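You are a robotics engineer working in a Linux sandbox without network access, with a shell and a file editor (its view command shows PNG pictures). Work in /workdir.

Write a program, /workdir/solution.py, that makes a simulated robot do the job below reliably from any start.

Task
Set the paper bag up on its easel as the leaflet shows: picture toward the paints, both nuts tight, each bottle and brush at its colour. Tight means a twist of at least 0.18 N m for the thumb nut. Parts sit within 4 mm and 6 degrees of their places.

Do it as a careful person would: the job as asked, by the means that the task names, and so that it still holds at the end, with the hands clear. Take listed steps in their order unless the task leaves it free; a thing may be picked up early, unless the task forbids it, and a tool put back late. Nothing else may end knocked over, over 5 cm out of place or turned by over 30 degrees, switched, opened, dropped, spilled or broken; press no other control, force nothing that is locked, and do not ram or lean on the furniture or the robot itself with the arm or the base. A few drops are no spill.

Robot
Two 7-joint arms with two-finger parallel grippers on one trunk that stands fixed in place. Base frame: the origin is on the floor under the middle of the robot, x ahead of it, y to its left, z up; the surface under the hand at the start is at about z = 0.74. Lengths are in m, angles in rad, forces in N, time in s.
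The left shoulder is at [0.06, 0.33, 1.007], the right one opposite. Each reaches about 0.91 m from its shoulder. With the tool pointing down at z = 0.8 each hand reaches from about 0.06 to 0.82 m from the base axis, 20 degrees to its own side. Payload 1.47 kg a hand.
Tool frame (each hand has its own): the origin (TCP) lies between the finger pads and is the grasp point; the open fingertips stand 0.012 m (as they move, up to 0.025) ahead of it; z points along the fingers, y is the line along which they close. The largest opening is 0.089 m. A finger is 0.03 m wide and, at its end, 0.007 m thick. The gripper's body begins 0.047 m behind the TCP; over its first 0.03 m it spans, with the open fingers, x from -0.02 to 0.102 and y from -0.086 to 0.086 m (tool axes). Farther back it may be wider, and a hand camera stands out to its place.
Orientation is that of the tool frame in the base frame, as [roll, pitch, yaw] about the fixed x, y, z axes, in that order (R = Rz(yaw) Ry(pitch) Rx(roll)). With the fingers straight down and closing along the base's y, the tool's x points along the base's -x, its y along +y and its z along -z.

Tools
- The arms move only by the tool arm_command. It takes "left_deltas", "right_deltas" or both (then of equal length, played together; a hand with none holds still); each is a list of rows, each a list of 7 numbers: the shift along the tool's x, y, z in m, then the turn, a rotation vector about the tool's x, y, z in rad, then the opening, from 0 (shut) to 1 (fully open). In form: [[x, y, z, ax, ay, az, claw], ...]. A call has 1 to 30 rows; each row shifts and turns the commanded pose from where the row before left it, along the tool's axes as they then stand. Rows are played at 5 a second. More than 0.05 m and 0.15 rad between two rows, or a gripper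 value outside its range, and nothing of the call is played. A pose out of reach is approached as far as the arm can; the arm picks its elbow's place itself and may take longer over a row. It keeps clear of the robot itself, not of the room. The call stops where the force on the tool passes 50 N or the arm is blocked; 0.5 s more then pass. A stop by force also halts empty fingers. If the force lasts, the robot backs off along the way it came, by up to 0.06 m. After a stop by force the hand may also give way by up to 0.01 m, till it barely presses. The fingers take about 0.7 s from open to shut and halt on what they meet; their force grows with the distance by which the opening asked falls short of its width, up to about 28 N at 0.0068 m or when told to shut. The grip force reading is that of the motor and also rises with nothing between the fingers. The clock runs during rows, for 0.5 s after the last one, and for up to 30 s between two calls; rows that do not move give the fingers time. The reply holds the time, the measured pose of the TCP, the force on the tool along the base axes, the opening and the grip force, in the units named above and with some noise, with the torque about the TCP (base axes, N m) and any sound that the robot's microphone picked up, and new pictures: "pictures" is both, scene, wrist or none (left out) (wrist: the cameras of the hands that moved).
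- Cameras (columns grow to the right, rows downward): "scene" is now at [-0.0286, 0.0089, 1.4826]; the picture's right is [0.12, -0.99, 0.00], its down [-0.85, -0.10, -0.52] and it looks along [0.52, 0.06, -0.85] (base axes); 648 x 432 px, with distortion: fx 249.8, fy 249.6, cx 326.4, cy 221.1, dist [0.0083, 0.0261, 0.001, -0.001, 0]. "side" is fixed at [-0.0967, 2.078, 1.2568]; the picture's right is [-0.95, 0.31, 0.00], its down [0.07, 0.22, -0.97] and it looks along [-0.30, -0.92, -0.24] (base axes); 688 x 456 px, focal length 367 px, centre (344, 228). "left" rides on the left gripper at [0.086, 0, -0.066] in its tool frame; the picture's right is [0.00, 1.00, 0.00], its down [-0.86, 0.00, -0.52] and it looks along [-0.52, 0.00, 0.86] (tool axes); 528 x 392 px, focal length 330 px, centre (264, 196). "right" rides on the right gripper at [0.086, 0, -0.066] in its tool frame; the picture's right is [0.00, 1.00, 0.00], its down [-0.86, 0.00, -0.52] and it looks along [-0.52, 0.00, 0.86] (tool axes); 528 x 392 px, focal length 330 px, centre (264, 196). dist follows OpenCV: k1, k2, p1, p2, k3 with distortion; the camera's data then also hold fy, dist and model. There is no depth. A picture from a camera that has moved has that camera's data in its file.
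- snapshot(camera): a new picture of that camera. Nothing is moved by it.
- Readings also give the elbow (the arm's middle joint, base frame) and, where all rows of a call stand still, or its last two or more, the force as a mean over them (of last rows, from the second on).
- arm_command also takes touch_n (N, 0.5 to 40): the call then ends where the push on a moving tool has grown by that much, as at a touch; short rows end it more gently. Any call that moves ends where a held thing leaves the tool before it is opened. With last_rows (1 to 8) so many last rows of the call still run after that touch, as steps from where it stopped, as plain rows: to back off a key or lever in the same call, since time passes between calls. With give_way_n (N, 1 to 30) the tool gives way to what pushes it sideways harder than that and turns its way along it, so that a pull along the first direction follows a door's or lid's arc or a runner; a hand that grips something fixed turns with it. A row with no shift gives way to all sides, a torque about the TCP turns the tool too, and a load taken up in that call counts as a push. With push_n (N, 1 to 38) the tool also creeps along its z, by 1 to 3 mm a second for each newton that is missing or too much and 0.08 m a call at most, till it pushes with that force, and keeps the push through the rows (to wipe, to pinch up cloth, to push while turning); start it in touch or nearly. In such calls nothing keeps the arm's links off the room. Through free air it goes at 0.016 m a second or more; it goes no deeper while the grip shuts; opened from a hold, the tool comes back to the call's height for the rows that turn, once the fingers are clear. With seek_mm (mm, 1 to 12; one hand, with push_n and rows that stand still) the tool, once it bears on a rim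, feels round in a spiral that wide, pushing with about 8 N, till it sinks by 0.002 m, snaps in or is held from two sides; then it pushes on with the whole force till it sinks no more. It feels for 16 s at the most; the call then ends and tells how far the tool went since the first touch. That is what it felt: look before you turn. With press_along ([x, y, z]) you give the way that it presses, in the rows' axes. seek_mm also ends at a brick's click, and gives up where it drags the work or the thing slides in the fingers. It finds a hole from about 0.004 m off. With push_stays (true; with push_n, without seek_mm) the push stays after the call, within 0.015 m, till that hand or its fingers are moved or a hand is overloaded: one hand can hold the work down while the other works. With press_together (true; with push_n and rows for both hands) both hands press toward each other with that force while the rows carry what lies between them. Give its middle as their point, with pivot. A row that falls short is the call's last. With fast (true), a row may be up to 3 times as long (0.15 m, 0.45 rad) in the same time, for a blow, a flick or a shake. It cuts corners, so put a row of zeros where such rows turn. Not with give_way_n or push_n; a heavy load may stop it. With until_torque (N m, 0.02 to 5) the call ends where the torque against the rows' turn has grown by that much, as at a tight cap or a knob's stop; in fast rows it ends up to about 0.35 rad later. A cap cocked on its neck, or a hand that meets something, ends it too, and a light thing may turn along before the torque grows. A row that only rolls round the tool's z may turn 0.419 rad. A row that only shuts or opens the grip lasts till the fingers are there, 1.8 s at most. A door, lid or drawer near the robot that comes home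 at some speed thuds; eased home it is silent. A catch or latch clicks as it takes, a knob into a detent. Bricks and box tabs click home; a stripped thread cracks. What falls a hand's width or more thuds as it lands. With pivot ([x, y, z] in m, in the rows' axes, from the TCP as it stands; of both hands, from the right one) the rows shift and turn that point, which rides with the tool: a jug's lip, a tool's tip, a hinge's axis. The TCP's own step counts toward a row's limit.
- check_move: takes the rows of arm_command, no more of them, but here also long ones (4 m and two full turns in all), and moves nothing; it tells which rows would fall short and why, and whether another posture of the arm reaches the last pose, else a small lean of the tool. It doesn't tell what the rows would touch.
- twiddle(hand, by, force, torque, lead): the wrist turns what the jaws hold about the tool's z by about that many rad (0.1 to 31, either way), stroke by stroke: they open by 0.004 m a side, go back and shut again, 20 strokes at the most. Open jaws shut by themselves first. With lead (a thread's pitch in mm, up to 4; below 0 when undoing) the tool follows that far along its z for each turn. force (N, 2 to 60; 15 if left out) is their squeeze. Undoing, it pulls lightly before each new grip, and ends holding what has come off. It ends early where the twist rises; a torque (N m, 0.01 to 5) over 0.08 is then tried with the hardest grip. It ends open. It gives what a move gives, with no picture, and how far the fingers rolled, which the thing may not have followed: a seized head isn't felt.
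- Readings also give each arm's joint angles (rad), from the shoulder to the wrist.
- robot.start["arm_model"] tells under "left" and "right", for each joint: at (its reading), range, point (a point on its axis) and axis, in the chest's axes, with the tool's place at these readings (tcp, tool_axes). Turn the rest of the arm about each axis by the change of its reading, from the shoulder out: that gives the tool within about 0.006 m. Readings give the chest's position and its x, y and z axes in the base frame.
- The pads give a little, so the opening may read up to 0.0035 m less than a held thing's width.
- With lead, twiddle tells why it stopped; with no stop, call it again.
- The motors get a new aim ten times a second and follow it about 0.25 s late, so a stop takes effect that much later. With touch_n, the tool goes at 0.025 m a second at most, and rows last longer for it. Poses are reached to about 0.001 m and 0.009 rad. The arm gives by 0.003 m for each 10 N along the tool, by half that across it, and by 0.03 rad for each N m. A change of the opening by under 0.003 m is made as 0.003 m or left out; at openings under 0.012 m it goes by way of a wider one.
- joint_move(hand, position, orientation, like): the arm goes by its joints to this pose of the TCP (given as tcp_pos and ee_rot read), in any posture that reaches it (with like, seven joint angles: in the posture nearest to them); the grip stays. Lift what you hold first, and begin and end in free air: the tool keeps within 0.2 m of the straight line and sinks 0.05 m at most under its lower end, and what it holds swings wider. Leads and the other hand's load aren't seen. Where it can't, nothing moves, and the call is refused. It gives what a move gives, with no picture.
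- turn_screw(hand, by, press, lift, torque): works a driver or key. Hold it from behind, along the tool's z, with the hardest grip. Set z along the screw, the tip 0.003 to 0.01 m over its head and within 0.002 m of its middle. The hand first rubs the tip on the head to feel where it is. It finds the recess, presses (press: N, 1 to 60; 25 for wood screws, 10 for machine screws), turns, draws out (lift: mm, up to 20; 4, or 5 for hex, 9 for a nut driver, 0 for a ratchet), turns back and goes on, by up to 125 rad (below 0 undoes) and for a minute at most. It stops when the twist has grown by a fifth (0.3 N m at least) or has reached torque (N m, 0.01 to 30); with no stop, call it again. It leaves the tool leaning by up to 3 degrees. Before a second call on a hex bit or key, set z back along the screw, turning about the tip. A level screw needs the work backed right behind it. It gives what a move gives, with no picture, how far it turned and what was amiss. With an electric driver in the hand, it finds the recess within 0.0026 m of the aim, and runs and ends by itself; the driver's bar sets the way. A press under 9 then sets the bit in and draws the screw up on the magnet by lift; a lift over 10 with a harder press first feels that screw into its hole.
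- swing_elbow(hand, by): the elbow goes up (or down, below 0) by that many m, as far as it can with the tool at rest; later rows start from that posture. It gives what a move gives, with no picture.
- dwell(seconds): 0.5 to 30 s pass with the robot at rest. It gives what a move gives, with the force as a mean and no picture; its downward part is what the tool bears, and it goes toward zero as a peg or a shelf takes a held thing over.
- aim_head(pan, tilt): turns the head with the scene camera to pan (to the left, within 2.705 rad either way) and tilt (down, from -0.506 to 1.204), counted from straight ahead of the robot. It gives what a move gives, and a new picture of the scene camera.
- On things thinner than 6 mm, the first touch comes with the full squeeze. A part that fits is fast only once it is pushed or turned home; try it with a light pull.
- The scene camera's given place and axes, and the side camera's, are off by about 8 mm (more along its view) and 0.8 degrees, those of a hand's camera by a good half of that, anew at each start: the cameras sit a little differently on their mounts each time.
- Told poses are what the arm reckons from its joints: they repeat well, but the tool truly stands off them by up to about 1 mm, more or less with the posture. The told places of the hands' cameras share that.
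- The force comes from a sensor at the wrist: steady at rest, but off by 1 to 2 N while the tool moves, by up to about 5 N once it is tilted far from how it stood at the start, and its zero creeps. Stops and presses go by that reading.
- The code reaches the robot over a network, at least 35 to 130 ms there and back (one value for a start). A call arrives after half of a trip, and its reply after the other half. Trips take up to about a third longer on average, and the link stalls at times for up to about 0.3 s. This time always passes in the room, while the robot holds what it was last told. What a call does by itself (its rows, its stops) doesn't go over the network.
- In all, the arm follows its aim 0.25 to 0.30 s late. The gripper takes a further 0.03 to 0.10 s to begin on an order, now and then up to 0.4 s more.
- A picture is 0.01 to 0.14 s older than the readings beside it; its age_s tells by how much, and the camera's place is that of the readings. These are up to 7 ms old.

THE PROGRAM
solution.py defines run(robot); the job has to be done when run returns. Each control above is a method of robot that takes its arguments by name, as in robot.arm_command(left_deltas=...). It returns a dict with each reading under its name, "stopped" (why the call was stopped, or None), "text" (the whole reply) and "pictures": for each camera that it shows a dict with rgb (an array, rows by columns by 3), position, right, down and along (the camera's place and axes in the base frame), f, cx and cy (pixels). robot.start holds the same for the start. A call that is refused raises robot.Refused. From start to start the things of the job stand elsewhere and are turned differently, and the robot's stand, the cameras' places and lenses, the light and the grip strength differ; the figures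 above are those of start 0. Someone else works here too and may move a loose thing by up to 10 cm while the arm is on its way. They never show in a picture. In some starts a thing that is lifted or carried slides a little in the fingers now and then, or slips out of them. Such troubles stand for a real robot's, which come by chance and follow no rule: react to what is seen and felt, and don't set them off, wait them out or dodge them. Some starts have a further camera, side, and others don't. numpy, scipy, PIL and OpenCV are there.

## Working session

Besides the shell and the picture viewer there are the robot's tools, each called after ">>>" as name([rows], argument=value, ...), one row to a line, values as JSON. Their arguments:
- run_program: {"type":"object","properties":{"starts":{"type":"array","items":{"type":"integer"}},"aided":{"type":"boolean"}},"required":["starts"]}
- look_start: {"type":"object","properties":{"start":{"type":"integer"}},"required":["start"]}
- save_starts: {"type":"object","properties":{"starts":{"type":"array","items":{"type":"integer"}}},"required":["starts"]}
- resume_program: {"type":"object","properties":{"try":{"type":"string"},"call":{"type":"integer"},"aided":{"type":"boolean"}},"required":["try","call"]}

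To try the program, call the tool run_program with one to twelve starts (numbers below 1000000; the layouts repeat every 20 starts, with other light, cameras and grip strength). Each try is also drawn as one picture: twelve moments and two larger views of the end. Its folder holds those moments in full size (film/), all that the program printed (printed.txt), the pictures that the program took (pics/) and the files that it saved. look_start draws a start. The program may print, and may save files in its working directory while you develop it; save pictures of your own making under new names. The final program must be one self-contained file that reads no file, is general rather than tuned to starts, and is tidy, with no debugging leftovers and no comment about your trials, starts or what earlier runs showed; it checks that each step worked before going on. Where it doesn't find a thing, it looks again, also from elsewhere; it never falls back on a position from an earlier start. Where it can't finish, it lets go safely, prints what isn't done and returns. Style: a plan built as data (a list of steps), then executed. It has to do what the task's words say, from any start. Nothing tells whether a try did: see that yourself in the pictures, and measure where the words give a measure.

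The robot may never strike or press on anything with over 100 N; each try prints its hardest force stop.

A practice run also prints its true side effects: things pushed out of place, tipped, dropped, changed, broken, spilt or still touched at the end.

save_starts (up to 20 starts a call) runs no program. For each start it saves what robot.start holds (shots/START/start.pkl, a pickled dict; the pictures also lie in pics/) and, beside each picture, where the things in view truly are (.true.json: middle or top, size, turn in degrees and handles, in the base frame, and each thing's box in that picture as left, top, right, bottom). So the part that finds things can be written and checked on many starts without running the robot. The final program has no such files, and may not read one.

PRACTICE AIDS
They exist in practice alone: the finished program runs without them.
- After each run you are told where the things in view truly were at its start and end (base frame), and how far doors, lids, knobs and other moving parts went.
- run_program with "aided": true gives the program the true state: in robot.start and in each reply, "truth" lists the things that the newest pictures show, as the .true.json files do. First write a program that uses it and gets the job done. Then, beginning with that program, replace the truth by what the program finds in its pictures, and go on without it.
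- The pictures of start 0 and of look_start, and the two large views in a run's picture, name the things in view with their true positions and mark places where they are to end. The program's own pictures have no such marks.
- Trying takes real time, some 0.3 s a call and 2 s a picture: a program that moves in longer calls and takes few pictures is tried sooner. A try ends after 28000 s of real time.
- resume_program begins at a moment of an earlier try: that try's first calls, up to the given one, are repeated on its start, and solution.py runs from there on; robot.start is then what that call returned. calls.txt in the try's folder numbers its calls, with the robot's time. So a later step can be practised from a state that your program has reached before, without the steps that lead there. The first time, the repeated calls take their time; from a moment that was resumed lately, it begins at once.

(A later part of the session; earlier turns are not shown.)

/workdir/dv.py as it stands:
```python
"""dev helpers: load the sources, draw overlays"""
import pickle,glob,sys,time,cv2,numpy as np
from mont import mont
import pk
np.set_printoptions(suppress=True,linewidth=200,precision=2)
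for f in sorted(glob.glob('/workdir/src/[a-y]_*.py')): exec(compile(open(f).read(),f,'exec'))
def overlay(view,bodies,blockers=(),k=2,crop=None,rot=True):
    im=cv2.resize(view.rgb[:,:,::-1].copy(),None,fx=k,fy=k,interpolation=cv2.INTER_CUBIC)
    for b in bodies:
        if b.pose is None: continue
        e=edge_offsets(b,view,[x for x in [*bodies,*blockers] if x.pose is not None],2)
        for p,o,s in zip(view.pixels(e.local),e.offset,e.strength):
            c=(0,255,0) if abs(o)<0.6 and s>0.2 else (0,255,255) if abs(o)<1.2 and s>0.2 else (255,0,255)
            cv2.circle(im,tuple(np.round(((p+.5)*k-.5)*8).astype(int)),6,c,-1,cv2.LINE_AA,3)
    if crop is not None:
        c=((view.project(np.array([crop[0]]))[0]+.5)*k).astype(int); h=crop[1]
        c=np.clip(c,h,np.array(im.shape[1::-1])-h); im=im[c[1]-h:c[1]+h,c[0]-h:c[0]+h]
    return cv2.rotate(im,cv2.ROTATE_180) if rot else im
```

```bash
cd /workdir; ls runs | tail -15; ls runs/*028*223* ; cut -c1-220 runs/*028*223*/dbg.txt | head -220
```

```text
023_start217
024_start214
025_start216
026_start214
027_start214
028_start218
028_start219
028_start220
028_start221
028_start222
028_start223
028_start224
028_start225
028_start226
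028_start227
calls.txt
dbg.txt
film
film.png
log00.pkl
log01.pkl
log02.pkl
pics
printed.txt
solution.py
[   0.0 #1]  find_easel -> [536.5  55.5 749.    0.    0.    0. ] cpu 0.8
[  39.3 #28]  survey -> base [527.85  46.49 749.     0.     0.     0.04] mount [-3.18  0.16  3.29 -0.25 -0.03 -0.28] cpu 2.5
[  72.3 #53]  survey -> base [528.06  46.77 749.     0.     0.     0.06] mount [ 5.04  2.05  1.02  0.49  0.17 -0.  ] cpu 1.5
[  72.3 #53]   search -> right upright  [-35.  235.    4.2   0.   -0.   -0.2]  cpu 0.8
[  72.3 #53]   search -> left upright  [-35.1 324.6   4.3   0.   -0.   -0.9]  cpu 0.6
[  72.3 #53]   search -> bag  [ 70.  279.9   4.3   0.1   1.   -0.1]  cpu 0.7
[  72.3 #53]   search -> black brush  [  70.  -315.     4.    -0.     0.1    0.1]  cpu 0.7
[  72.3 #53]   search -> blue brush  [  70.1 -234.9    4.     0.1    0.    -0. ]  cpu 0.8
[  72.3 #53]   search -> bar  [119.2 299.2   1.9  -0.4   4.8   0.3]  cpu 29.2
[  72.3 #53]   search -> left nut  [-149.8 -368.    -0.1    0.     0.    -0.1]  cpu 7.9
[  72.3 #53]   search -> right nut  [-187.  -262.1   -1.4  -72.4    2.5  160.8]  cpu 8.3
[  72.3 #53]   search -> red bottle  [ -70.8 -285.    -0.1    0.     0.    -0.1]  cpu 14.9
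[  72.3 #53]   search -> green bottle  [ -65.9 -221.8   -0.     0.     0.    -0.1]  cpu 12.6
[  72.3 #53]  take_stock -> [-0.03  0.04 -0.01  0.01 -0.01 -0.01] cpu 80.4
[  72.3 #53]  choose_grip -> True right upright final True cpu 0.0
[  72.3 #53]  pick right upright left tilt 0 cam [-0. -1. -0.] slack 249 roll -84 bend 57 at [  0.   0. 157.]
[ 108.0 #58]    gauge -> True right upright [16] [-35.1 235.5   4.2   0.2  -0.    0.1]  share 0.77 cpu 0.5
[ 108.0 #58]   resight -> True right upright [16] [-35.2 235.1   4.2   0.    0.    0.1]  cpu 0.5
[ 117.5 #63]  pick -> opening 23.9 cpu 0.6
[ 117.5 #63]  lower_into right upright left tilt 0 cam [ 0. -1. -0.] slack 78 roll -54 bend 70 final True at [ 35.  -73.5  10.    0.    0.    0. ]
[ 126.6 #68]   watch -> right tilt 18 cam [-0.8  0.5 -0.3] slack 296 roll -99 bend 35 cpu 0.1
[ 126.6 #70]    gauge -> True right upright [18, 19] [ 34.4 -74.7  63.1  -0.4   0.    0.1]  share 0.69 cpu 1.1
[ 126.6 #70]   measure_held -> moved 1.26 cpu 1.2
[ 129.8 #71]   steer -> False to [ 0.  0. 34.] at [-0.43  0.1  34.05] F [-0.1  0.2 -0.6] cpu 0.0
[ 131.3 #72]   steer -> True to [ 0.  0. 25.] at [ 0.07  0.1  30.75] F [-0.1  0.3  0.1] cpu 0.0
[ 132.3 #75]    gauge -> True right upright [20, 21] [ 35.3 -73.4  45.9  -0.3  -0.1   0. ]  share 0.70 cpu 1.2
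[ 132.3 #75]   measure_held -> moved 0.45 cpu 1.3
[ 135.7 #76]   steer -> True to [ 0.   0.  22.5] at [ 0.51 -0.05 30.74] F [0.  0.  0.1] cpu 0.0
[ 138.8 #78]   sink -> True [ 0.51 -0.15 30.74] [-0.1  0.3  0.3]
[ 141.4 #80]   steer -> True to [-1.  0. 25.] at [-0.02 -0.15 30.74] F [0.4 0.2 0.1] cpu 0.0
[ 144.4 #82]   steer -> True to [-1.   0.  22.5] at [-0.09 -0.15 30.84] F [ 0.1 -0.1  0.3] cpu 0.0
[ 147.6 #84]   sink -> True [-0.09 -0.15 30.74] [-0.1  0.4  0.4]
[ 149.9 #86]   steer -> True to [ 1. -0. 25.] at [ 0.11 -0.25 30.74] F [-0.1  0.3 -0.1] cpu 0.0
[ 150.9 #89]    gauge -> True right upright [22, 23] [ 35.3 -73.9  46.2  -0.3  -0.    0.1]  share 0.70 cpu 1.2
[ 150.9 #89]   measure_held -> moved 0.14 cpu 1.2
[ 154.3 #90]   steer -> True to [ 1.  -0.  22.5] at [ 0.53 -0.32 30.45] F [0.2 0.3 0.7] cpu 0.0
[ 157.5 #92]   sink -> True [ 0.33 -0.52 30.75] [0.5 0.3 0.1]
[ 159.9 #94]   steer -> True to [-0.5  -0.87 25.  ] at [ 0.63 -0.62 30.65] F [0.1 0.3 0.2] cpu 0.0
[ 162.9 #96]   steer -> True to [-0.5  -0.87 22.5 ] at [ 0.23 -0.92 30.55] F [0.1 0.3 0.2] cpu 0.0
[ 166.0 #98]   sink -> True [-0.17 -0.82 30.65] [0.  0.3 0.4]
[ 168.5 #100]   steer -> True to [-0.5   0.87 25.  ] at [-0.17 -0.58 30.75] F [ 0.1  0.  -0.2] cpu 0.0
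[ 169.6 #103]    gauge -> True right upright [24, 25] [ 34.9 -73.6  45.6  -0.3  -0.    0. ]  share 0.70 cpu 1.2
[ 169.6 #103]   measure_held -> moved 0.07 cpu 1.2
[ 173.1 #104]   steer -> True to [-0.5   0.87 22.5 ] at [ 0.19 -0.07 30.64] F [0.1 0.2 0.4] cpu 0.0
[ 176.3 #106]   sink -> True [-0.21 -0.07 30.54] [0.  0.3 0.2]
[ 178.6 #108]   steer -> True to [ 0.5  -0.87 25.  ] at [ 0.09 -0.37 30.64] F [0.3 0.4 0.4] cpu 0.0
[ 181.6 #110]   steer -> True to [ 0.5  -0.87 22.5 ] at [ 0.29 -0.77 30.54] F [0.3 0.5 0.2] cpu 0.0
[ 184.9 #112]   sink -> True [ 0.39 -0.77 30.54] [-0.1  0.5  0.3]
[ 187.2 #114]   steer -> True to [ 0.5   0.87 25.  ] at [ 0.49 -0.53 30.44] F [ 0.3 -0.1  0.1] cpu 0.0
[ 188.3 #117]    gauge -> True right upright [26, 27] [ 35.4 -73.5  46.4  -0.4  -0.    0.1]  share 0.70 cpu 1.2
[ 188.3 #117]   measure_held -> moved 0.88 cpu 1.3
[ 191.8 #118]   steer -> True to [ 0.5   0.87 22.5 ] at [ 0.52 -0.41 31.37] F [ 0.1 -0.1  0.2] cpu 0.0
[ 195.0 #120]   sink -> True [ 0.52 -0.41 31.47] [ 0.  -0.1 -0.1]
[ 197.5 #122]   steer -> True to [-1.5  -0.87 25.  ] at [-0.08 -1.11 31.47] F [0.4 0.3 0.1] cpu 0.0
[ 200.6 #124]   steer -> True to [-1.5  -0.87 22.5 ] at [-0.01 -0.81 31.47] F [ 0.3  0.3 -0.1] cpu 0.0
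[ 203.8 #126]   sink -> True [-0.08 -1.01 31.47] [ 0.2  0.4 -0.1]
[ 206.1 #128]   steer -> True to [-1.5   0.87 25.  ] at [-0.42 -0.77 31.58] F [ 0.8 -0.2 -0.5] cpu 0.0
[ 207.2 #131]    gauge -> True right upright [28, 29] [ 34.6 -73.6  46.5  -0.3  -0.1  -0.1]  share 0.72 cpu 1.2
[ 207.2 #131]   measure_held -> moved 0.19 cpu 1.3
[ 210.7 #132]   steer -> True to [-1.5   0.87 22.5 ] at [-0.3  -0.29 31.45] F [0.5 0.  0.2] cpu 0.0
[ 214.0 #134]   sink -> True [-0.5  -0.09 31.45] [0.4 0.2 0. ]
[ 216.3 #136]   steer -> True to [ 1.5  -0.87 25.  ] at [ 0.04 -0.19 31.35] F [-0.2  0.5  0.2] cpu 0.0
[ 219.3 #138]   steer -> True to [ 1.5  -0.87 22.5 ] at [ 0.64 -1.19 31.35] F [-0.3  0.4  0.2] cpu 0.0
[ 222.4 #140]   sink -> True [ 0.8  -0.99 31.25] [0.  0.3 0.2]
[ 224.9 #142]   steer -> True to [ 1.5   0.87 25.  ] at [ 1.04 -0.65 31.16] F [0.  0.6 0.2] cpu 0.0
[ 225.9 #145]    gauge -> True right upright [30, 31] [ 35.5 -74.1  45.2  -0.5   0.2  -0.1]  share 0.67 cpu 1.2
[ 225.9 #145]   measure_held -> moved 1.17 cpu 1.2
[ 229.4 #146]   steer -> True to [ 1.5   0.87 22.5 ] at [ 0.52 -0.77 30.16] F [0.1 0.5 0.3] cpu 0.0
[ 232.6 #148]   sink -> True [ 0.88 -1.27 30.25] [0.2 0.4 0.2]
[ 235.2 #150]   steer -> True to [ 0.   -1.74 25.  ] at [ 0.78 -0.83 30.35] F [0.3 0.2 0.3] cpu 0.0
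[ 238.2 #152]   steer -> True to [ 0.   -1.74 22.5 ] at [ 0.78 -0.87 30.35] F [0.3 0.7 0.4] cpu 0.0
[ 241.3 #154]   sink -> True [ 0.78 -1.25 30.35] [ 0.3  0.3 -0.2]
[ 243.9 #156]   steer -> True to [ 0.01  1.74 25.  ] at [ 0.78 -0.51 30.25] F [ 0.2  0.3 -0.1] cpu 0.0
[ 245.0 #159]    gauge -> True right upright [32, 33] [ 35.4 -73.9  45.5  -0.    0.2   0.1]  share 0.66 cpu 1.3
[ 245.0 #159]   measure_held -> moved 0.42 cpu 1.3
[ 248.5 #160]   steer -> True to [ 0.    1.74 22.5 ] at [ 0.47 -0.46 30.36] F [ 0.4 -0.2  0.2] cpu 0.0
[ 251.7 #162]   sink -> True [ 0.57 -0.22 30.26] [0.1 0.7 0.4]
[ 253.8 #164]   !! lower_into the right upright does not go in
[ 256.8 #165]  sink -> True [ 0.57 -0.28 30.36] [0.2 0.2 0. ]
[ 260.7 #168]  choose_grip -> True red bottle final True cpu 0.2
[ 260.7 #168]  pick red bottle right tilt 0 cam [0. 1. 0.] slack 311 roll -77 bend 37 at [ 0.  0. 50.]
[ 272.0 #174]    gauge -> True red bottle [34] [ -70.7 -284.6    0.1   -0.2   -0.    -0. ]  share 0.85 cpu 0.5
[ 272.0 #174]   resight -> True red bottle [34] [ -70.7 -284.4    0.1   -0.     0.    -0. ]  cpu 0.5
[ 281.1 #179]  pick -> opening 30.7 cpu 0.6
[ 281.1 #179]  lower_into red bottle right tilt 0 cam [-0.5  0.9 -0. ] slack 76 roll -72 bend 59 final True at [-35. 100.  10.   0.   0.  30.]
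[ 299.1 #187]   watch -> left tilt 36 cam [-0.4 -0.8 -0.5] slack 368 roll -29 bend 49 cpu 0.2
[ 299.1 #189]    gauge -> True red bottle [36, 37] [-33.7  98.7  63.1  -0.2  -0.3  30. ]  share 0.79 cpu 1.2
[ 299.1 #189]   measure_held -> moved 0.83 cpu 1.2
[ 302.4 #190]   steer -> False to [ 0.01  0.   34.  ] at [-0.72  0.53 33.69] F [ 0.4 -0.1 -0.3] cpu 0.0
[ 303.6 #191]   steer -> False to [ 0.  0. 25.] at [ 0.28  0.02 25.79] F [ 0.1 -0.2 -0.3] cpu 0.0
[ 303.6 #193]    gauge -> True red bottle [38, 39] [-34.7 100.2  35.4  -0.3  -0.3  30. ]  share 0.75 cpu 1.3
[ 303.6 #193]   measure_held -> moved 0.45 cpu 1.3
[ 306.2 #194]   steer -> False to [ 0.   0.  22.5] at [ 0.18  0.49 22.89] F [-0.3 -0.3 -0.1] cpu 0.0
[ 308.1 #195]   sink -> False [-0.22  0.39 16.79] [ 0.1  0.  -0.7]
[ 309.5 #196]   sink -> False [-0.13 -0.31  2.69] [ 0.1 -0.2 -0.4]
[ 311.3 #197]   sink -> True [-0.1   0.02  0.79] [ 0.2 -0.4  0.6]
[ 315.2 #202]   gauge -> True red bottle [40, 41] [-34.6  99.9  10.3  -0.1  -0.1  30.1]  share 0.86 cpu 1.2
[ 315.2 #202]  confirm -> True red bottle cpu 1.3
[ 318.6 #203]  choose_grip -> True green bottle final True cpu 0.1
[ 318.6 #203]  pick green bottle right tilt 0 cam [0. 1. 0.] slack 289 roll -69 bend 37 at [ 0.  0. 46.]
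[ 330.5 #209]    gauge -> True green bottle [42] [ -66.1 -221.7    0.    -0.1    0.    -0. ]  share 0.80 cpu 0.5
[ 330.5 #209]   resight -> True green bottle [42] [ -66.1 -221.7    0.    -0.     0.    -0. ]  cpu 0.5
[ 339.8 #214]  pick -> opening 30.7 cpu 0.7
[ 339.8 #214]  lower_into green bottle right tilt 0 cam [-0.  1.  0.] slack 119 roll -46 bend 53 final True at [-35.  40.  10.   0.   0.  -0.]
[ 357.7 #221]   watch -> left tilt 36 cam [-0.9  0.1 -0.5] slack 351 roll -99 bend 52 cpu 0.1
[ 357.7 #223]    gauge -> True green bottle [44, 45] [-34.2  39.2  63.2   0.    0.1  -0. ]  share 0.75 cpu 1.2
[ 357.7 #223]   measure_held -> moved 1.32 cpu 1.2
[ 361.0 #224]   steer -> False to [ 0.01  0.   34.  ] at [ 0.26 -0.47 33.93] F [-0.1 -0.2 -0.7] cpu 0.0
[ 362.2 #225]   steer -> False to [ 0.  0. 25.] at [-0.04 -0.51 25.43] F [ 0.1 -0.1 -0.5] cpu 0.0
[ 362.2 #227]    gauge -> True green bottle [46, 47] [-35.1  39.7  35.5   0.    0.2   0. ]  share 0.72 cpu 1.3
[ 362.2 #227]   measure_held -> moved 0.21 cpu 1.4
[ 364.9 #228]   steer -> False to [ 0.   0.  22.5] at [ 0.07  0.15 22.58] F [-0.1  0.2 -0.3] cpu 0.0
[ 366.7 #229]   sink -> False [-0.13  0.44 15.98] [-0.1  0.1 -0.5]
[ 368.2 #230]   sink -> False [-0.04  0.74  3.18] [-0.2 -0.2 -0.6]
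[ 370.1 #231]   sink -> True [-0.04  0.74  0.28] [ 0.1 -0.2  0.7]
[ 374.1 #236]   gauge -> True green bottle [48, 49] [-34.6  40.4   9.9  -0.1   0.   -0.2]  share 0.81 cpu 1.2
[ 374.1 #236]  confirm -> True green bottle cpu 1.2
[ 377.8 #237]  choose_grip -> True black brush final True cpu 0.1
[ 377.8 #237]  pick black brush right tilt 0 cam [ 0.5  0.9 -0. ] slack 169 roll -54 bend 53 at [ 0.  0. 96.]
[ 393.3 #247]    gauge -> True black brush [50] [  69.9 -315.1    3.9   -0.1    0.     0.1]  share 0.87 cpu 0.4
[ 393.3 #247]   resight -> True black brush [50] [  69.9 -315.     3.9   -0.     0.     0.1]  cpu 0.4
[ 403.0 #252]  pick -> opening 10.5 cpu 0.9
[ 403.0 #252]  lower_into black brush right tilt 0 cam [-0.  1. -0.] slack 170 roll -53 bend 54 final True at [-35. -55.  10.   0.   0.  30.]
[ 420.9 #262]   watch -> left tilt 18 cam [-0.8 -0.5 -0.3] slack 318 roll -87 bend 38 cpu 0.1
[ 420.9 #264]    gauge -> True black brush [52, 53] [-35.  -56.3  63.2  -0.4  -0.   30. ]  share 0.77 cpu 1.0
[ 420.9 #264]   measure_held -> moved 0.31 cpu 1.0
[ 423.9 #265]   steer -> False to [ 0.01  0.01 34.  ] at [-0.88  0.41 34.06] F [-0.3 -0.5  0.2] cpu 0.0
[ 425.4 #266]   steer -> False to [ 0.01  0.   25.  ] at [ 0.42  0.61 25.36] F [ 0.1 -0.2 -0.1] cpu 0.0
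[ 425.4 #268]    gauge -> True black brush [54, 55] [-34.5 -54.3  35.7  -0.   -0.2  30. ]  share 0.80 cpu 1.0
[ 425.4 #268]   measure_held -> moved 0.38 cpu 1.0
[ 427.8 #269]   steer -> False to [ 0.01  0.   22.5 ] at [ 0.56 -0.07 22.26] F [ 0.1 -0.1 -0.1] cpu 0.0
[ 429.7 #270]   sink -> False [ 0.46 -0.07 15.96] [-0.1 -0.1 -0.3]
[ 431.1 #271]   sink -> False [ 0.16 -0.17  3.86] [-0.1 -0.1  0.4]
[ 433.1 #272]   sink -> True [0.56 0.23 0.26] [-0.5 -0.1  0.7]
[ 437.0 #277]   gauge -> True black brush [56, 57] [-34.8 -55.   10.    0.2   0.1  30. ]  share 0.82 cpu 1.0
[ 437.0 #277]  confirm -> True black brush cpu 1.0
[ 441.4 #278]  choose_grip -> True blue brush final True cpu 0.1
[ 441.4 #278]  pick blue brush right tilt 0 cam [0.5 0.9 0. ] slack 156 roll -45 bend 53 at [ 0.  0. 90.]
[ 449.1 #283]    gauge -> True blue brush [58] [  70.1 -235.4    3.9    0.    -0.     0. ]  share 0.82 cpu 0.4
[ 449.1 #283]   resight -> True blue brush [58] [  70.1 -235.5    3.9   -0.     0.     0. ]  cpu 0.4
[ 458.6 #288]  pick -> opening 11.2 cpu 0.5
[ 458.6 #288]  lower_into blue brush right tilt 0 cam [-0.  1.  0.] slack 200 roll -58 bend 50 final True at [ -35. -105.   10.   -0.    0.   30.]
[ 471.8 #297]   watch -> left tilt 18 cam [-0.8 -0.5 -0.3] slack 279 roll -82 bend 40 cpu 0.1
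[ 471.8 #299]    gauge -> True blue brush [60, 61] [ -34.9 -104.5   62.8   -0.2    0.2   29.8]  share 0.72 cpu 1.0
[ 471.8 #299]   measure_held -> moved 0.54 cpu 1.1
[ 474.9 #300]   steer -> False to [ 0.01  0.01 34.  ] at [-0.35 -0.41 33.9 ] F [-0.1 -0.2  0.3] cpu 0.0
[ 476.2 #301]   steer -> False to [ 0.01  0.01 25.  ] at [ 0.15 -0.31 24.2 ] F [ 0.  -0.2  0.5] cpu 0.0
[ 476.2 #303]    gauge -> True blue brush [62, 63] [ -35.  -104.6   34.3    0.1    0.2   29.8]  share 0.73 cpu 1.0
[ 476.2 #303]   measure_held -> moved 0.63 cpu 1.0
[ 478.5 #304]   steer -> False to [ 0.01  0.01 22.5 ] at [ 0.18  0.39 22.26] F [ 0.  -0.3  0. ] cpu 0.0
[ 480.3 #305]   sink -> False [ 0.17  0.29 16.36] [ 0.1 -0.1  0.3]
[ 481.8 #306]   sink -> False [0.07 0.39 3.56] [-0.2  0.2  0.2]
[ 483.6 #307]   sink -> True [0.17 0.48 0.06] [ 0.1 -0.1  0.6]
[ 487.7 #312]   gauge -> True blue brush [64, 65] [ -34.9 -105.1   10.1    0.2   -0.1   30. ]  share 0.82 cpu 0.9
[ 487.7 #312]  confirm -> True blue brush cpu 1.0
[ 492.0 #313]  inspect 
[ 504.5 #321]   gauge -> True red bottle [66, 67] [-34.7  99.8  10.1   0.1  -0.2  30. ]  share 0.87 cpu 1.2
[ 504.5 #321]   gauge -> True green bottle [66, 67] [-34.8  40.2  10.   -0.   -0.1   0. ]  share 0.84 cpu 1.0
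[ 504.5 #321]   gauge -> True black brush [66, 67] [-34.8 -55.   10.    0.    0.1  30. ]  share 0.81 cpu 0.8
[ 504.5 #321]   gauge -> True blue brush [66, 67] [ -34.9 -105.2   10.     0.1    0.    30. ]  share 0.86 cpu 0.8
[ 504.5 #321]  find right upright
[ 513.6 #327]   search -> right upright [68, 69] [ 35.2 -72.7   9.9   0.1  -0.    0.4]  cpu 1.5
[ 513.6 #327]  choose_grip -> True left upright final True cpu 0.0
[ 513.6 #327]  pick left upright left tilt 0 cam [ 1. -0.  0.] slack 250 roll -6 bend 57 at [  0.   0. 157.]
[ 524.7 #334]    gauge -> True left upright [70] [-36.  325.4   4.    0.1   0.1  -0.7]  share 0.81 cpu 0.5
[ 524.7 #334]   resight -> True left upright [70] [-35.9 325.2   4.   -0.    0.   -0.7]  cpu 0.5
[ 534.1 #339]  pick -> opening 23.9 cpu 0.6
[ 534.1 #339]  lower_into left upright left tilt 0 cam [1. 0. 0.] slack 146 roll 23 bend 63 final True at [35.  73.5 10.   0.   0.  -0. ]
[ 547.0 #347]   watch -> right tilt 36 cam [ 0.4 -0.9  0.3] slack 257 roll 155 bend 32 cpu 0.6
[ 547.0 #349]    gauge -> True left upright [72, 73] [35.4 74.1 62.5  0.1 -0.1 -0.3]  share 0.77 cpu 1.2
[ 547.0 #349]   measure_held -> moved 1.06 cpu 1.2
[ 550.3 #350]   steer -> False to [ 0.01  0.01 34.  ] at [-0.18  1.51 34.45] F [-0.2  0.5 -0.7] cpu 0.0
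[ 551.7 #351]   steer -> False to [ 0.01  0.01 25.  ] at [-0.45  0.4  24.85] F [ 0.   0.4 -0.8] cpu 0.0
[ 551.7 #353]    gauge -> True left upright [74, 75] [34.4 73.3 34.6 -0.1 -0.   0.1]  share 0.79 cpu 1.2
[ 551.7 #353]   measure_held -> moved 0.74 cpu 1.3
[ 554.2 #354]   steer -> False to [ 0.01  0.01 22.5 ] at [ 0.8  -0.36 22.9 ] F [ 0.1  0.4 -0.8] cpu 0.0
[ 556.1 #355]   sink -> False [ 0.7  -0.47 15.1 ] [-0.1  0.5 -0.8]
[ 557.5 #356]   sink -> False [ 0.49 -0.17  3.4 ] [ 0.   0.5 -0.8]
[ 559.3 #357]   sink -> True [ 0.49 -0.15  0.4 ] [-0.2  0.5  0.1]
[ 563.4 #362]   gauge -> True left upright [76, 77] [35.1 73.4  9.9  0.  -0.1  0.3]  share 0.80 cpu 1.2
[ 563.4 #362]  confirm -> True left upright cpu 1.2
[ 563.4 #362]  choose_grip -> True bag final True cpu 0.0
[ 563.4 #362]  pick bag left tilt 10 cam [-0.   1.  -0.2] slack 149 roll 81 bend 63 at [ -0.  -2. 151.]
[ 576.5 #368]    gauge -> True bag [78] [ 71.9 281.9   4.3   1.8   1.7   0.7]  share 0.71 cpu 0.5
[ 576.5 #368]   resight -> True bag [78] [ 71.9 281.9   4.3   1.8   1.7   0.7]  cpu 0.5
[ 586.4 #373]  pick -> opening 4.7 cpu 0.6
[ 586.4 #373]  lower_into bag left tilt 10 cam [ 0.   1.  -0.2] slack 133 roll 111 bend 61 final True at [34.52 -0.51 30.   -0.02  0.02 -0.16]
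[ 605.6 #382]   watch -> right tilt 18 cam [-0.8  0.5 -0.3] slack 169 roll -99 bend 65 cpu 0.1
[ 605.6 #384]    gauge -> True bag [80, 81] [ 35.3  -3.4 241.5  -1.6  -0.2   0.1]  share 0.95 cpu 1.3
[ 605.6 #384]   measure_held -> moved 2.36 cpu 1.3
[ 608.5 #385]   steer -> False to [  0.   0. 202.] at [  0.3   -0.03 202.45] F [-0.4  0.4 -0.5] cpu 0.0
[ 611.0 #386]   steer -> False to [  0.   0. 176.] at [  0.2   -0.23 175.85] F [-0.1  0.5 -0.5] cpu 0.0
[ 611.0 #388]    gauge -> True bag [82, 83] [ 35.1  -0.6 205.9  -0.    0.    0. ]  share 0.93 cpu 1.3
[ 611.0 #388]   measure_held -> moved 0.13 cpu 1.3
[ 613.6 #389]   steer -> False to [  0.    0.  173.5] at [  0.24  -0.54 173.64] F [-0.4  0.5 -0.6] cpu 0.0
[ 615.5 #390]   sink -> False [  0.24   0.36 167.04] [-0.2  0.5 -0.5]
[ 625.2 #392]   sink -> False [-0.26  1.51  0.64] [-0.1  0.5 -0.4]
[ 627.1 #393]   sink -> True [-0.06  1.11  0.44] [-0.2  0.3  0.2]
[ 631.3 #398]   gauge -> True bag [84, 85] [35.3  0.5 30.   0.  -0.2 -0.1]  share 0.86 cpu 1.3
[ 631.3 #398]  confirm -> True bag cpu 1.3
[ 631.3 #398]  choose_grip -> False bar final True cpu 0.7
[ 631.3 #398]  choose_grip -> True bar final False cpu 0.4
[ 631.3 #398]  pick bar left tilt 5 cam [-0.  1. -0.] slack 104 roll 89 bend 54 at [10.  0.  2.]
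[ 641.9 #403]    gauge -> True bar [86] [118.7 300.3   0.4   0.5   2.3   1. ]  share 0.94 cpu 0.4
[ 641.9 #403]   resight -> True bar [86] [118.9 300.2   0.4  -0.    0.    1. ]  cpu 0.4
[ 650.8 #408]  pick -> opening 8.1 cpu 0.5
[ 650.8 #408]  lower_into bar left tilt 0 cam [-0.  1. -0.] slack 276 roll 129 bend 32 final False at [-130.16    0.13    3.85   -0.01    0.01    0.09]
[ 660.0 #412]    gauge -> True bar [87] [-130.2    3.    36.1   -0.1    0.    -0. ]  share 0.87 cpu 0.6
[ 660.0 #412]   measure_held -> moved 2.69 cpu 0.6
[ 662.5 #413]   steer -> False to [-165.37    0.52 -182.21] at [-165.63    0.57 -181.61] F [ 0.1  0.5 -0.6] cpu 0.0
[ 663.9 #414]   steer -> False to [-165.37    0.52 -192.21] at [-165.33    0.17 -192.91] F [-0.2  0.4 -0.5] cpu 0.0
[ 663.9 #415]    gauge -> True bar [88] [-130.9    1.6    8.     0.2    0.     0. ]  share 0.89 cpu 0.6
[ 663.9 #415]   measure_held -> moved 0.33 cpu 0.6
[ 665.7 #416]   steer -> False to [-165.74    1.36 -194.68] at [-165.68    1.06 -194.01] F [-0.3  0.4 -0.4] cpu 0.0
[ 668.0 #417]   sink -> True [-165.68    1.16 -199.71] [-0.2  0.8  0. ]
[ 671.8 #420]  find bar
[ 680.2 #427]   search -> bar [89, 90] [-129.7   -0.2   -0.1   -0.     0.    -0.1]  cpu 6.1
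[ 680.2 #427]  choose_grip -> True bar final True cpu 0.2
[ 680.2 #427]  pick bar left tilt 0 cam [-0.  1.  0.] slack 283 roll 130 bend 31 at [0. 0. 2.]
[ 689.4 #430]    gauge -> True bar [91] [-130.2    0.3   -0.1    0.3    0.1   -0.1]  share 0.88 cpu 0.5
```

```bash
cd /workdir; sed -n 66,80p runs/028_start223/calls.txt | cut -c1-400; cat lg.py; cat runs/028_start223/printed.txt | cut -c1-200
```

```text
66 123.4 s check_move
67 126.6 s arm_command
68 126.7 s snapshot
69 126.9 s snapshot
70 127.0 s snapshot
71 129.8 s arm_command
72 131.3 s arm_command
73 132.3 s arm_command
74 132.4 s snapshot
75 132.5 s snapshot
76 135.7 s arm_command
77 136.7 s arm_command
78 138.8 s arm_command
79 139.9 s arm_command
80 141.4 s arm_command
"""offline access to a run's log"""
from dv import *
def load(path):
    ev=[]
    for p in sorted(glob.glob(path[:path.rindex('/')]+'/log*.pkl')):
        f=open(p,'rb')
        try:
            while 1: ev.append(pickle.load(f))
        except Exception: pass
    return ev[0] if 'events' in ev[0] else dict(start=ev[0],events=ev[1:])
class Log:
    def __init__(s,run):
        d=load(glob.glob(f'/workdir/runs/{run}/**/log*.pkl',recursive=True)[0]); s.start=d['start']; s.ev=d['events']
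        s.photos={e[2]:e for e in s.ev if e[0]=='photo'}; s.vis=[e for e in s.ev if e[0]=='vision']; s.calls={e[1]:e for e in s.ev if e[0]=='call'}
        s.Refused=Exception; s.job=Job(s); s.cache={}
    def thing(s,n): return None if n is None else s.job.parts.get(n) or getattr(s.job,n)
    def restore(s,st):
        j=s.job; j.base.local=st['base']; j.board.local=st['board']
        for k,(loc,par,se,ti,*more) in st['parts'].items(): p=j.parts[k]; p.local,p.parent,p.seated,p.tight=loc,s.thing(par),se,ti; p.hold,p.last_seen=more or (loc,None)
        for k,a in st['arms'].items():
            arm=getattr(j,k); arm.pose,arm.opening,arm.elbow,arm.parked,arm.roll,arm.aim,arm.jaws=[a[x] for x in('pose','opening','elbow','parked','roll','aim','jaws')]; arm.mount.local=a['mount']; arm.held=s.thing(a['held'])
        j.keep_out=[Body(sh,EYE,j.board) for sh in ([] if st['surveyed'] else [UNSURVEYED])+KEEP_OUT]
        return j
    def view(s,n):
        if n not in s.cache:
            _,_,_,side,pic,st,truth=s.photos[n]; pic=dict(pic); pic['rgb']=cv2.imdecode(pic['rgb'],1); blinds=[]
            for k,a in st['arms'].items():
                arm=Arm(s,k); arm.pose,arm.opening,arm.elbow=a['pose'],a['opening'],a['elbow']; blinds+=arm.bodies()[:1 if k==side else 2]
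            s.cache[n]=View(pic,getattr(s.job,side).mount if side else s.job.head_mount,blinds); s.cache[n].n=n; s.cache[n].truth=truth; s.cache[n].side=side
        return s.cache[n]
    def arg(s,a):
        if a[0]=='view': v=s.view(a[1]); v.local=a[2]; return v
        if a[0]=='thing': return s.thing(a[1])
        if a[0]=='list': return [s.arg(b) for b in a[1]]
        return a[1]
    def at(s,e):
        s.restore(e[4]); return [s.arg(a) for a in e[3]]
    def show(s,n):
        s.restore(s.photos[n][5]); return overlay(s.view(n),s.job.things() if s.job.base.local is not None else [])
Trying to stand the right upright: the right upright does not go in
Trying to stand the right upright: the right upright cannot be set down as it is held
Trying to stand the right upright: the right upright cannot be set down as it is held
Trying to stand the right upright: the right upright cannot be set down as it is held
Trying to stand the right upright: the right upright cannot be set down as it is held
Trying to stand the right upright: the right upright cannot be set down as it is held
Trying to stand the right upright: the right upright cannot be set down as it is held
The left nut is tight at 0.38 N m.
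The right nut is tight at 0.36 N m.
The easel is set up.
```

```bash
cd /workdir; cat src/d_arm.py; sed -n 238,262p src/f_job.py
```

```text
# ------------------------------------------------------------------ the arms

UPPER_ARM, FOREARM, WRIST_OFFSET, HAND_LENGTH, ELBOW_SIZE = 297.7, 351.2, 76, 247, 110


def between(start, goal, pace, sweep, laps=0):
    """Poses on the straight way to goal, at most pace mm and sweep degrees apart; laps adds whole rolls."""
    change = inv(start) @ goal
    swing = unit(np.cross(Z, change[:3, 2])) * angle_between(Z, change[:3, 2])
    roll = heading(twist([0, 0, 0, *-swing]) @ change) + 360 * laps
    count = int(max(norm(change[:3, 3]) / pace, np.hypot(norm(swing), roll) / sweep)) + 1
    shares = np.arange(1, count + 1)[:, None] / count
    return start @ twist(shares * [*change[:3, 3], *swing]) @ twist(shares * [0, 0, 0, 0, 0, roll])


class Arm:
    """One arm: its readings, the pose it was last told, and a model of what it can reach."""

    def __init__(self, robot, side):
        self.robot, self.side, self.sign = robot, side, 1 if side == 'left' else -1
        start, model = robot.start, robot.start['arm_model'][side]
        self.points = 1000 * (np.array(model['point']) @ start['chest axes'] + start['chest position'])
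        self.axes = unit(np.array(model['axis']) @ start['chest axes'])
        self.rest, self.ranges, self.shoulder = np.degrees(model['at']), np.degrees(model['range']), self.points[1]
        self.mount, self.held, self.parked, self.dropped = Body(None, EYE), None, False, False
        self.read(start)
        self.home = self.pose
        self.aim, self.sag, self.jaws, self.grasp = self.pose, np.zeros(3), self.opening, 0

    def read(self, reply):
        def value(name):
            return np.array(reply[f'{self.side}_{name}'], float)
        self.pose = twist([*1000 * value('tcp_pos'), *Rotation.from_euler('xyz', value('ee_rot')).as_rotvec(True)])
        self.opening, self.elbow = min(1000 * float(value('opening')), WIDE_OPEN), 1000 * value('elbow')
        self.force, self.torque = value('wrist_force'), value('ft_torque')
        self.joints = np.degrees(value('joint angles'))
        self.roll = self.joints[6]

    def bodies(self):
        """The hand, the forearm, the upper arm and its stand, as they are now."""
        limbs = [Body(hand(round(self.opening)).shape, self.pose)]
        hub = carry(self.pose, -HAND_LENGTH * Z)[0]
        for a, b in pairwise([hub, self.elbow, self.shoulder, self.shoulder - 300 * Z]):
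            slant = unit(np.cross(Z, a - b) + 1e-6 * X) * angle_between(Z, a - b)
            limbs.append(Body(Shape([box(span(130), span(130), (-50, norm(a - b)), drawn=False)]), twist([*b, *slant])))
        return limbs

    def posture(self, tools):
        """With the elbow up: the reach left over, the last joint's angle, the wrist's play, and the joints' places."""
        along = tools[..., :3, 2]
        hub = tools[..., :3, 3] - HAND_LENGTH * along
        fore = unit(hub - self.shoulder) - 0.3 * Z
        for _ in range(3):
            out = unit(fore - along * dot(fore, along)[..., None])
            wrist = hub - WRIST_OFFSET * out
            line = unit(wrist - self.shoulder)
            length = np.clip(norm(wrist - self.shoulder, axis=-1, keepdims=True), 60, UPPER_ARM + FOREARM - 1)
            ahead = (UPPER_ARM ** 2 - FOREARM ** 2 + length ** 2) / (2 * length)
            up = unit(Z - line * line[..., 2:])
            elbow = self.shoulder + ahead * line + np.sqrt(np.maximum(UPPER_ARM ** 2 - ahead ** 2, 0)) * up
            inward = np.cross(np.cross(up, line), unit(wrist - elbow))
            fore = unit(unit(wrist - elbow) + 0.226 * inward)
        roll = self.sign * np.degrees(np.arctan2(dot(out, tools[..., :3, 1]), dot(out, tools[..., :3, 0])))
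        bend, swivel = angle_between(fore, along), angle_between(np.cross(fore, along), np.cross(fore, inward))
        ease = np.min([bend - 10 * ramp(swivel, 90, 110), 160 - bend, 170 - swivel], 0)
        return SimpleNamespace(slack=UPPER_ARM + FOREARM - norm(wrist - self.shoulder, axis=-1), roll=roll, ease=ease,
                               swivel=swivel, elbow=elbow, wrist=wrist, hub=hub)

    def strain(self, tools):
        """A cost for how awkward each pose is; infinite where it is out of reach."""
        at = self.posture(tools)
        fit = (at.slack > 6) & (at.slack < 505) & (at.ease > 10) & (abs(at.roll) < 166)
        for point, pillar in product((at.wrist, at.hub, tools[..., :3, 3]), (0 * X, self.shoulder * [1, -1, 0])):
            fit &= norm((point - pillar)[..., :2], axis=-1) > 190
        tilt = angle_between(tools[..., :3, 2], -Z)
        cost = (25 / np.maximum(at.slack, 1) + ramp(at.slack, 440, 505) + 2 * ramp(at.ease, 35, 10)
                + 6 * ramp(at.swivel, 100, 120) + ramp(abs(at.roll), 135, 166)
                + ramp(self.sign * tools[..., 1, 3], 0, -300) + tilt / 80 + (tilt / 55) ** 2)
        return np.where(fit, cost, np.inf)

    def clearance(self, tools, planes):
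        """How far hand, forearm and load keep from the solids."""
        at = self.posture(tools)
        forearm = at.wrist[:, None] + np.linspace(0, 1, 6)[:, None] * (at.elbow - at.wrist)[:, None]
        least = np.minimum(hand_clearance(tools, max(self.opening, self.jaws), planes),
                           clearance(forearm, np.full(6, 62), planes))
        if self.held:
            rims = carry(tools @ self.held.local, self.held.shape.rims[::2])
            rims[:, ::2, 2] -= self.held.slide
            least = np.minimum(least, clearance(rims, np.zeros(rims.shape[1]), planes))
        return least

    def rows(self, poses):
        steps = untwist(inv([self.aim, *poses[:-1]]) @ poses)
        return np.c_[steps[:, :3] / 1000, np.radians(steps[:, 3:]), np.full(len(steps), self.jaws / WIDE_OPEN)].tolist()

    def links(self, joints):
        """The joints' points and axes, and the tool's pose, at these angles."""
        turns = twist(np.c_[np.zeros((7, 3)), self.axes * (joints - self.rest)[:, None]])
        turns[:, :3, 3] = self.points - rotate(turns, self.points[:, None])[:, 0]
        moves = np.array(list(accumulate(turns, np.matmul)))
        return carry(moves, self.points[:, None])[:, 0], rotate(moves, self.axes[:, None])[:, 0], moves[6] @ self.home

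    def nudge(self, joints, goal, free=1):
        """The least move of the free joints that brings the tool to a pose nearby."""
        points, axes, tool = self.links(joints)
        rates = np.r_[np.radians(np.cross(axes, tool[:3, 3] - points)).T, axes.T] * free
        move = np.linalg.pinv(rates) @ np.r_[(goal - tool)[:3, 3], untwist(goal @ inv(tool))[3:]]
        return joints + move * 15 / max(abs(move).max(), 15)

    def allows(self, joints):
        return ((joints > 0.98 * self.ranges[:, 0]) & (joints < 0.98 * self.ranges[:, 1])).all()

    def unwound(self, joints, planes):
        """The joints for the same pose with the elbow up and the upper arm untwisted, if the way to them is clear."""
        tool = self.links(joints)[2]
        ahead = self.posture(tool).wrist - self.shoulder
        like = np.r_[-self.sign * np.degrees(np.arctan2(ahead[1], ahead[0])), 0, 0, joints[3:]]
        for _ in range(16):
            like = self.nudge(like, tool, np.arange(7) != 2)
        tools = np.array([self.links(each)[2] for each in np.linspace(joints, like, 7)])
        room, strayed = self.clearance(tools, planes), norm(untwist(inv(tool) @ tools), axis=1)
        if room.min() > min(12, room[0] - 2) and strayed.max() < 50 and strayed[-1] < 1 and self.allows(like):
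            return like
        return None

    def unwind(self, planes):
        """Takes back the twist that the upper arm gathers as the arm moves about."""
        like = self.unwound(self.joints, planes)
        if like is not None:
            with suppress(self.robot.Refused):
                return self.read(self.robot.joint_move(
                    hand=self.side, position=(self.aim[:3, 3] / 1000).tolist(), like=np.radians(like).tolist(),
                    orientation=Rotation.from_matrix(self.aim[:3, :3]).as_euler('xyz').tolist()))
        self.read(self.robot.swing_elbow(hand=self.side, by=0.3))
        self.aim = self.pose

    def stretches(self, poses, planes, twisted):
        """Cuts a way where the arm has to unwind.  Gives nothing if a joint or the elbow would not get through."""
        joints, pieces, elbows = self.joints, [[]], []
        for a, b in pairwise([self.aim, *poses]):
            like = self.unwound(joints, planes) if abs(joints[2]) > twisted and len(pieces[-1]) > 2 else None
            if like is not None:
                joints = like
                pieces.append([])
            for pose in between(a, b, 15, 4):
                joints = self.nudge(joints, pose)
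            wrung = abs(joints[2]) > max(80, abs(self.joints[2]) + 20)
            if wrung or not self.allows(joints) and self.allows(self.joints):
                return []
            pieces[-1].append(b)
            elbows.append(self.links(joints)[0][3:4])
        room = clearance(np.array(elbows), np.array([ELBOW_SIZE]), planes)
        return pieces if room.min() > min(10, room[0] - 2) else []

    def reaches(self, poses):
        some = np.array(poses)[::-1][::len(poses) // 28 + 1][::-1]
        return 'fall short' not in self.robot.check_move(**{f'{self.side}_deltas': self.rows(some)})['text']

    def play(self, poses, **until):
        """Moves through the poses, one row each.  Returns whether the touch or torque asked for ended it."""
        self.parked = False
        for first in range(0, len(poses), 30):
            some = np.array(poses[first:first + 30])
            way, was_off = [self.aim, *some], untwist(inv(self.pose) @ self.aim)
            reply = self.robot.arm_command(**{f'{self.side}_deltas': self.rows(some)}, **until)
            self.read(reply)
            self.aim, why = some[-1], reply['stopped'] or ''
            off = untwist(inv(self.pose) @ self.aim) - was_off
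            short = not why and (norm(off[:3]) > 6 or norm(off[3:]) > 2.5 or 'out of reach' in reply['text'])
            if 'now the measured' in reply['text'] or 'out of reach' in reply['text']:
                self.aim = self.pose
            elif why:
                passed = np.concatenate([between(a, b, 0.2, 0.5) for a, b in pairwise(way)])
                self.aim = passed[norm(untwist(inv(self.pose) @ passed), axis=1).argmin()]
            if self.held and self.jaws == 0 and ('left the tool' in why or self.opening < max(self.grasp - 4, 1)):
                part, self.held, self.dropped = self.held, None, True
                part.lose()
                raise Trouble(f'the {part.name} slipped out of the fingers')
            if short:
                raise Trouble(f'the {self.side} hand fell short of its aim')
            if until and ('changed by as much' in why or 'torque grew' in why):
                return True
            if why and 'left the tool' not in why:
                raise Trouble(why)
        return False

    def glide(self, goal, pace=20, tip=(0, 0, 0), **until):
        """Goes straight to goal through free air.  A turn too small for the arm is left out, but tip still arrives."""
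        if norm(untwist(inv(self.pose) @ goal)[3:]) < 0.45:
            goal = shift(*(carry(goal, tip) - carry(self.pose, tip))[0] + (self.pose - self.aim)[:3, 3]) @ self.aim
        touched = self.play(between(self.aim, shift(*self.sag) @ goal, pace, min(pace, 7)), **until)
        if not touched:
            self.sag = (self.sag + (self.aim - self.pose)[:3, 3]) / 2
        return touched

    def rise(self, height, pace, **until):
        """Goes straight up, or down, from its aim, whatever bends the arm meanwhile."""
        return self.play(between(self.aim, shift(z=height) @ self.aim, pace, 9), **until)

    def grip(self, opening):
        self.jaws = min(opening, WIDE_OPEN)
        self.play([self.aim])

    @staticmethod
    def detours(start, goal):
        """Lists of poses by way of which the hand may go from start to goal, the plainest first."""
        top = max(start[2, 3], goal[2, 3])
        over = [[shift(-pull, 0, top + rise - end[2, 3]) @ end for end in (start, goal)]
                for pull, rise in sorted(product((0, 70, 150), (0, 25, 60, 110, 170, 240)), key=sum)]
        anyhow = [[shift(*RANDOM.normal((-60, 0, 60), 70)) @ end for end in (start, goal)] for _ in range(60)]
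        return [[], *over, *anyhow]

    @staticmethod
    def low_detours(start, goal):
        """Such lists for a hand that stays low and rises only beside its goal."""
        besides = [shift(*aside) @ goal for reach in (0, 160, 280, 400) for aside in ring(reach, 8 if reach else 1)]
        return [[raised(start, lift), raised(beside, start[2, 3] + lift - goal[2, 3]), beside]
                for lift in (0, 35, 80) if start[2, 3] + lift < goal[2, 3] for beside in besides]

    def routes(self, goal, planes, risk):
        """Yields clear ways to goal as lists of (from, to, laps); if a risk is given, those with the least first."""
        start, roll, detours = self.aim, self.roll, self.detours(self.aim, goal)
        if risk:
            detours = sorted(detours + self.low_detours(start, goal), key=lambda detour: sum(
                risk(between(a, b, 20, 8)) for a, b in pairwise([start, *detour, goal])))
        at_ends = self.clearance(np.array([start, goal]), planes)
        for detour, laps in product(detours, (0, 1, -1)):
            corners = [start, *detour, goal]
            legs = [(a, b, laps * (k == len(detour) // 2)) for k, (a, b) in enumerate(pairwise(corners))]
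            poses = np.concatenate([start[None]] + [between(a, b, 12, 4, extra) for a, b, extra in legs])
            at = self.posture(poses)
            rolls = np.unwrap(at.roll, period=360)
            rolls += 360 * np.round((roll - rolls[0]) / 360)
            if (abs(rolls).max() > max(167, abs(rolls[0]) + 2) or abs(rolls[-1]) > 180
                    or at.slack.min() < min(4, at.slack[0] - 1) or at.slack.max() > max(515, at.slack[0] + 1)
                    or at.ease.min() < min(5, at.ease[0] - 1) or at.swivel.max() > max(90, *at.swivel[[0, -1]]) + 25):
                continue
            gone = np.r_[0, np.cumsum(norm(np.diff(poses[:, :3, 3], axis=0), axis=1))]
            needed = np.minimum(at_ends[0] + 0.2 * gone, at_ends[1] + 0.2 * (gone[-1] - gone)).clip(None, 20) - 1.5
            if all((self.clearance(poses[k::3], planes) >= needed[k::3]).all() for k in range(min(3, len(poses)))):
                yield legs

    def travel(self, goal, planes, risk=None):
        """Goes to goal on a way that keeps clear of the solids."""
        pace = 20 if self.held else 45
        for twisted, tries in ((30, 4), (8, 40)):
            if abs(self.joints[2]) > twisted:
                self.unwind(planes)
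            for legs in islice(self.routes(goal, planes, risk), tries):
                poses = [pose for a, b, laps in legs for pose in [*between(a, b, pace, 8, laps), b]]
                pieces = self.stretches([*poses, goal], planes, 1.5 * twisted)
                if pieces and self.reaches(pieces[0]):
                    return self.follow(pieces, planes)
        raise NoWay(f'the {self.side} hand has no clear way')

    def follow(self, pieces, planes):
        self.play(pieces[0])
        for piece in pieces[1:]:
            self.unwind(planes)
            if not self.reaches(piece):
                raise NoWay(f'the {self.side} hand cannot go on')
            self.play(piece)
        self.forget_drift(0.25)

    def forget_drift(self, share):
        """Takes this share of the gap between aim and pose for drift of the aim, and the rest for sag."""
        self.aim = self.pose @ twist((1 - share) * untwist(inv(self.pose) @ self.aim))
        self.sag = (self.aim - self.pose)[:3, 3]

        """Moves the held part straight to this pose."""
        return arm.glide(pose @ inv(arm.held.local), pace, arm.held.local[:3, 3], **until)

    def watch(self, arm, place):
        """Brings the other hand to where it sees the held part's lower end from the side."""
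        part, helper = arm.held, self.other(arm)
        target = raised(place.pose(), place.depth + 12)[:3, 3]
        between_fingers = part.kind is nut()
        side = unit(np.cross(arm.pose[:3, 1], Z) if between_fingers else arm.pose[:3, 1] * [1, 1, 0])
        side *= np.sign(side @ (target - helper.shoulder) + 300 * side[0])
        seated = Body(hand(round(arm.opening) + 7).shape, place.pose() @ inv(part.local))
        with suppress(NoWay):
            self.look(helper, target, 210, side - (0.45 if between_fingers else 0.7) * Z, past=self.things(part),
                      planes=np.concatenate([self.obstacles(helper), seated.planes]))

    def measure_held(self, arm):
        """Measures how the part sits in the fingers and to the easel.  Returns how far its lower end was off."""
        part = arm.held
        down = rotate(inv(arm.pose), -Z)
        frame = arm.pose @ shift(z=10) @ turn(Y, np.degrees(np.arctan2(down[0], down[2])))
        views = [self.photo(each) for each in self.arms if not each.parked]
        before, part.local = part.local, part.hold
        self.gauge(part, views, frame, (1, 0.7, 1, 0.3, 0.6, 0.3), (3, 0.4, 9, 0.2, 3.5, 0.2))
        if norm((part.local - part.hold)[:3, 3]) > 2.5:
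            part.hold = part.local
```

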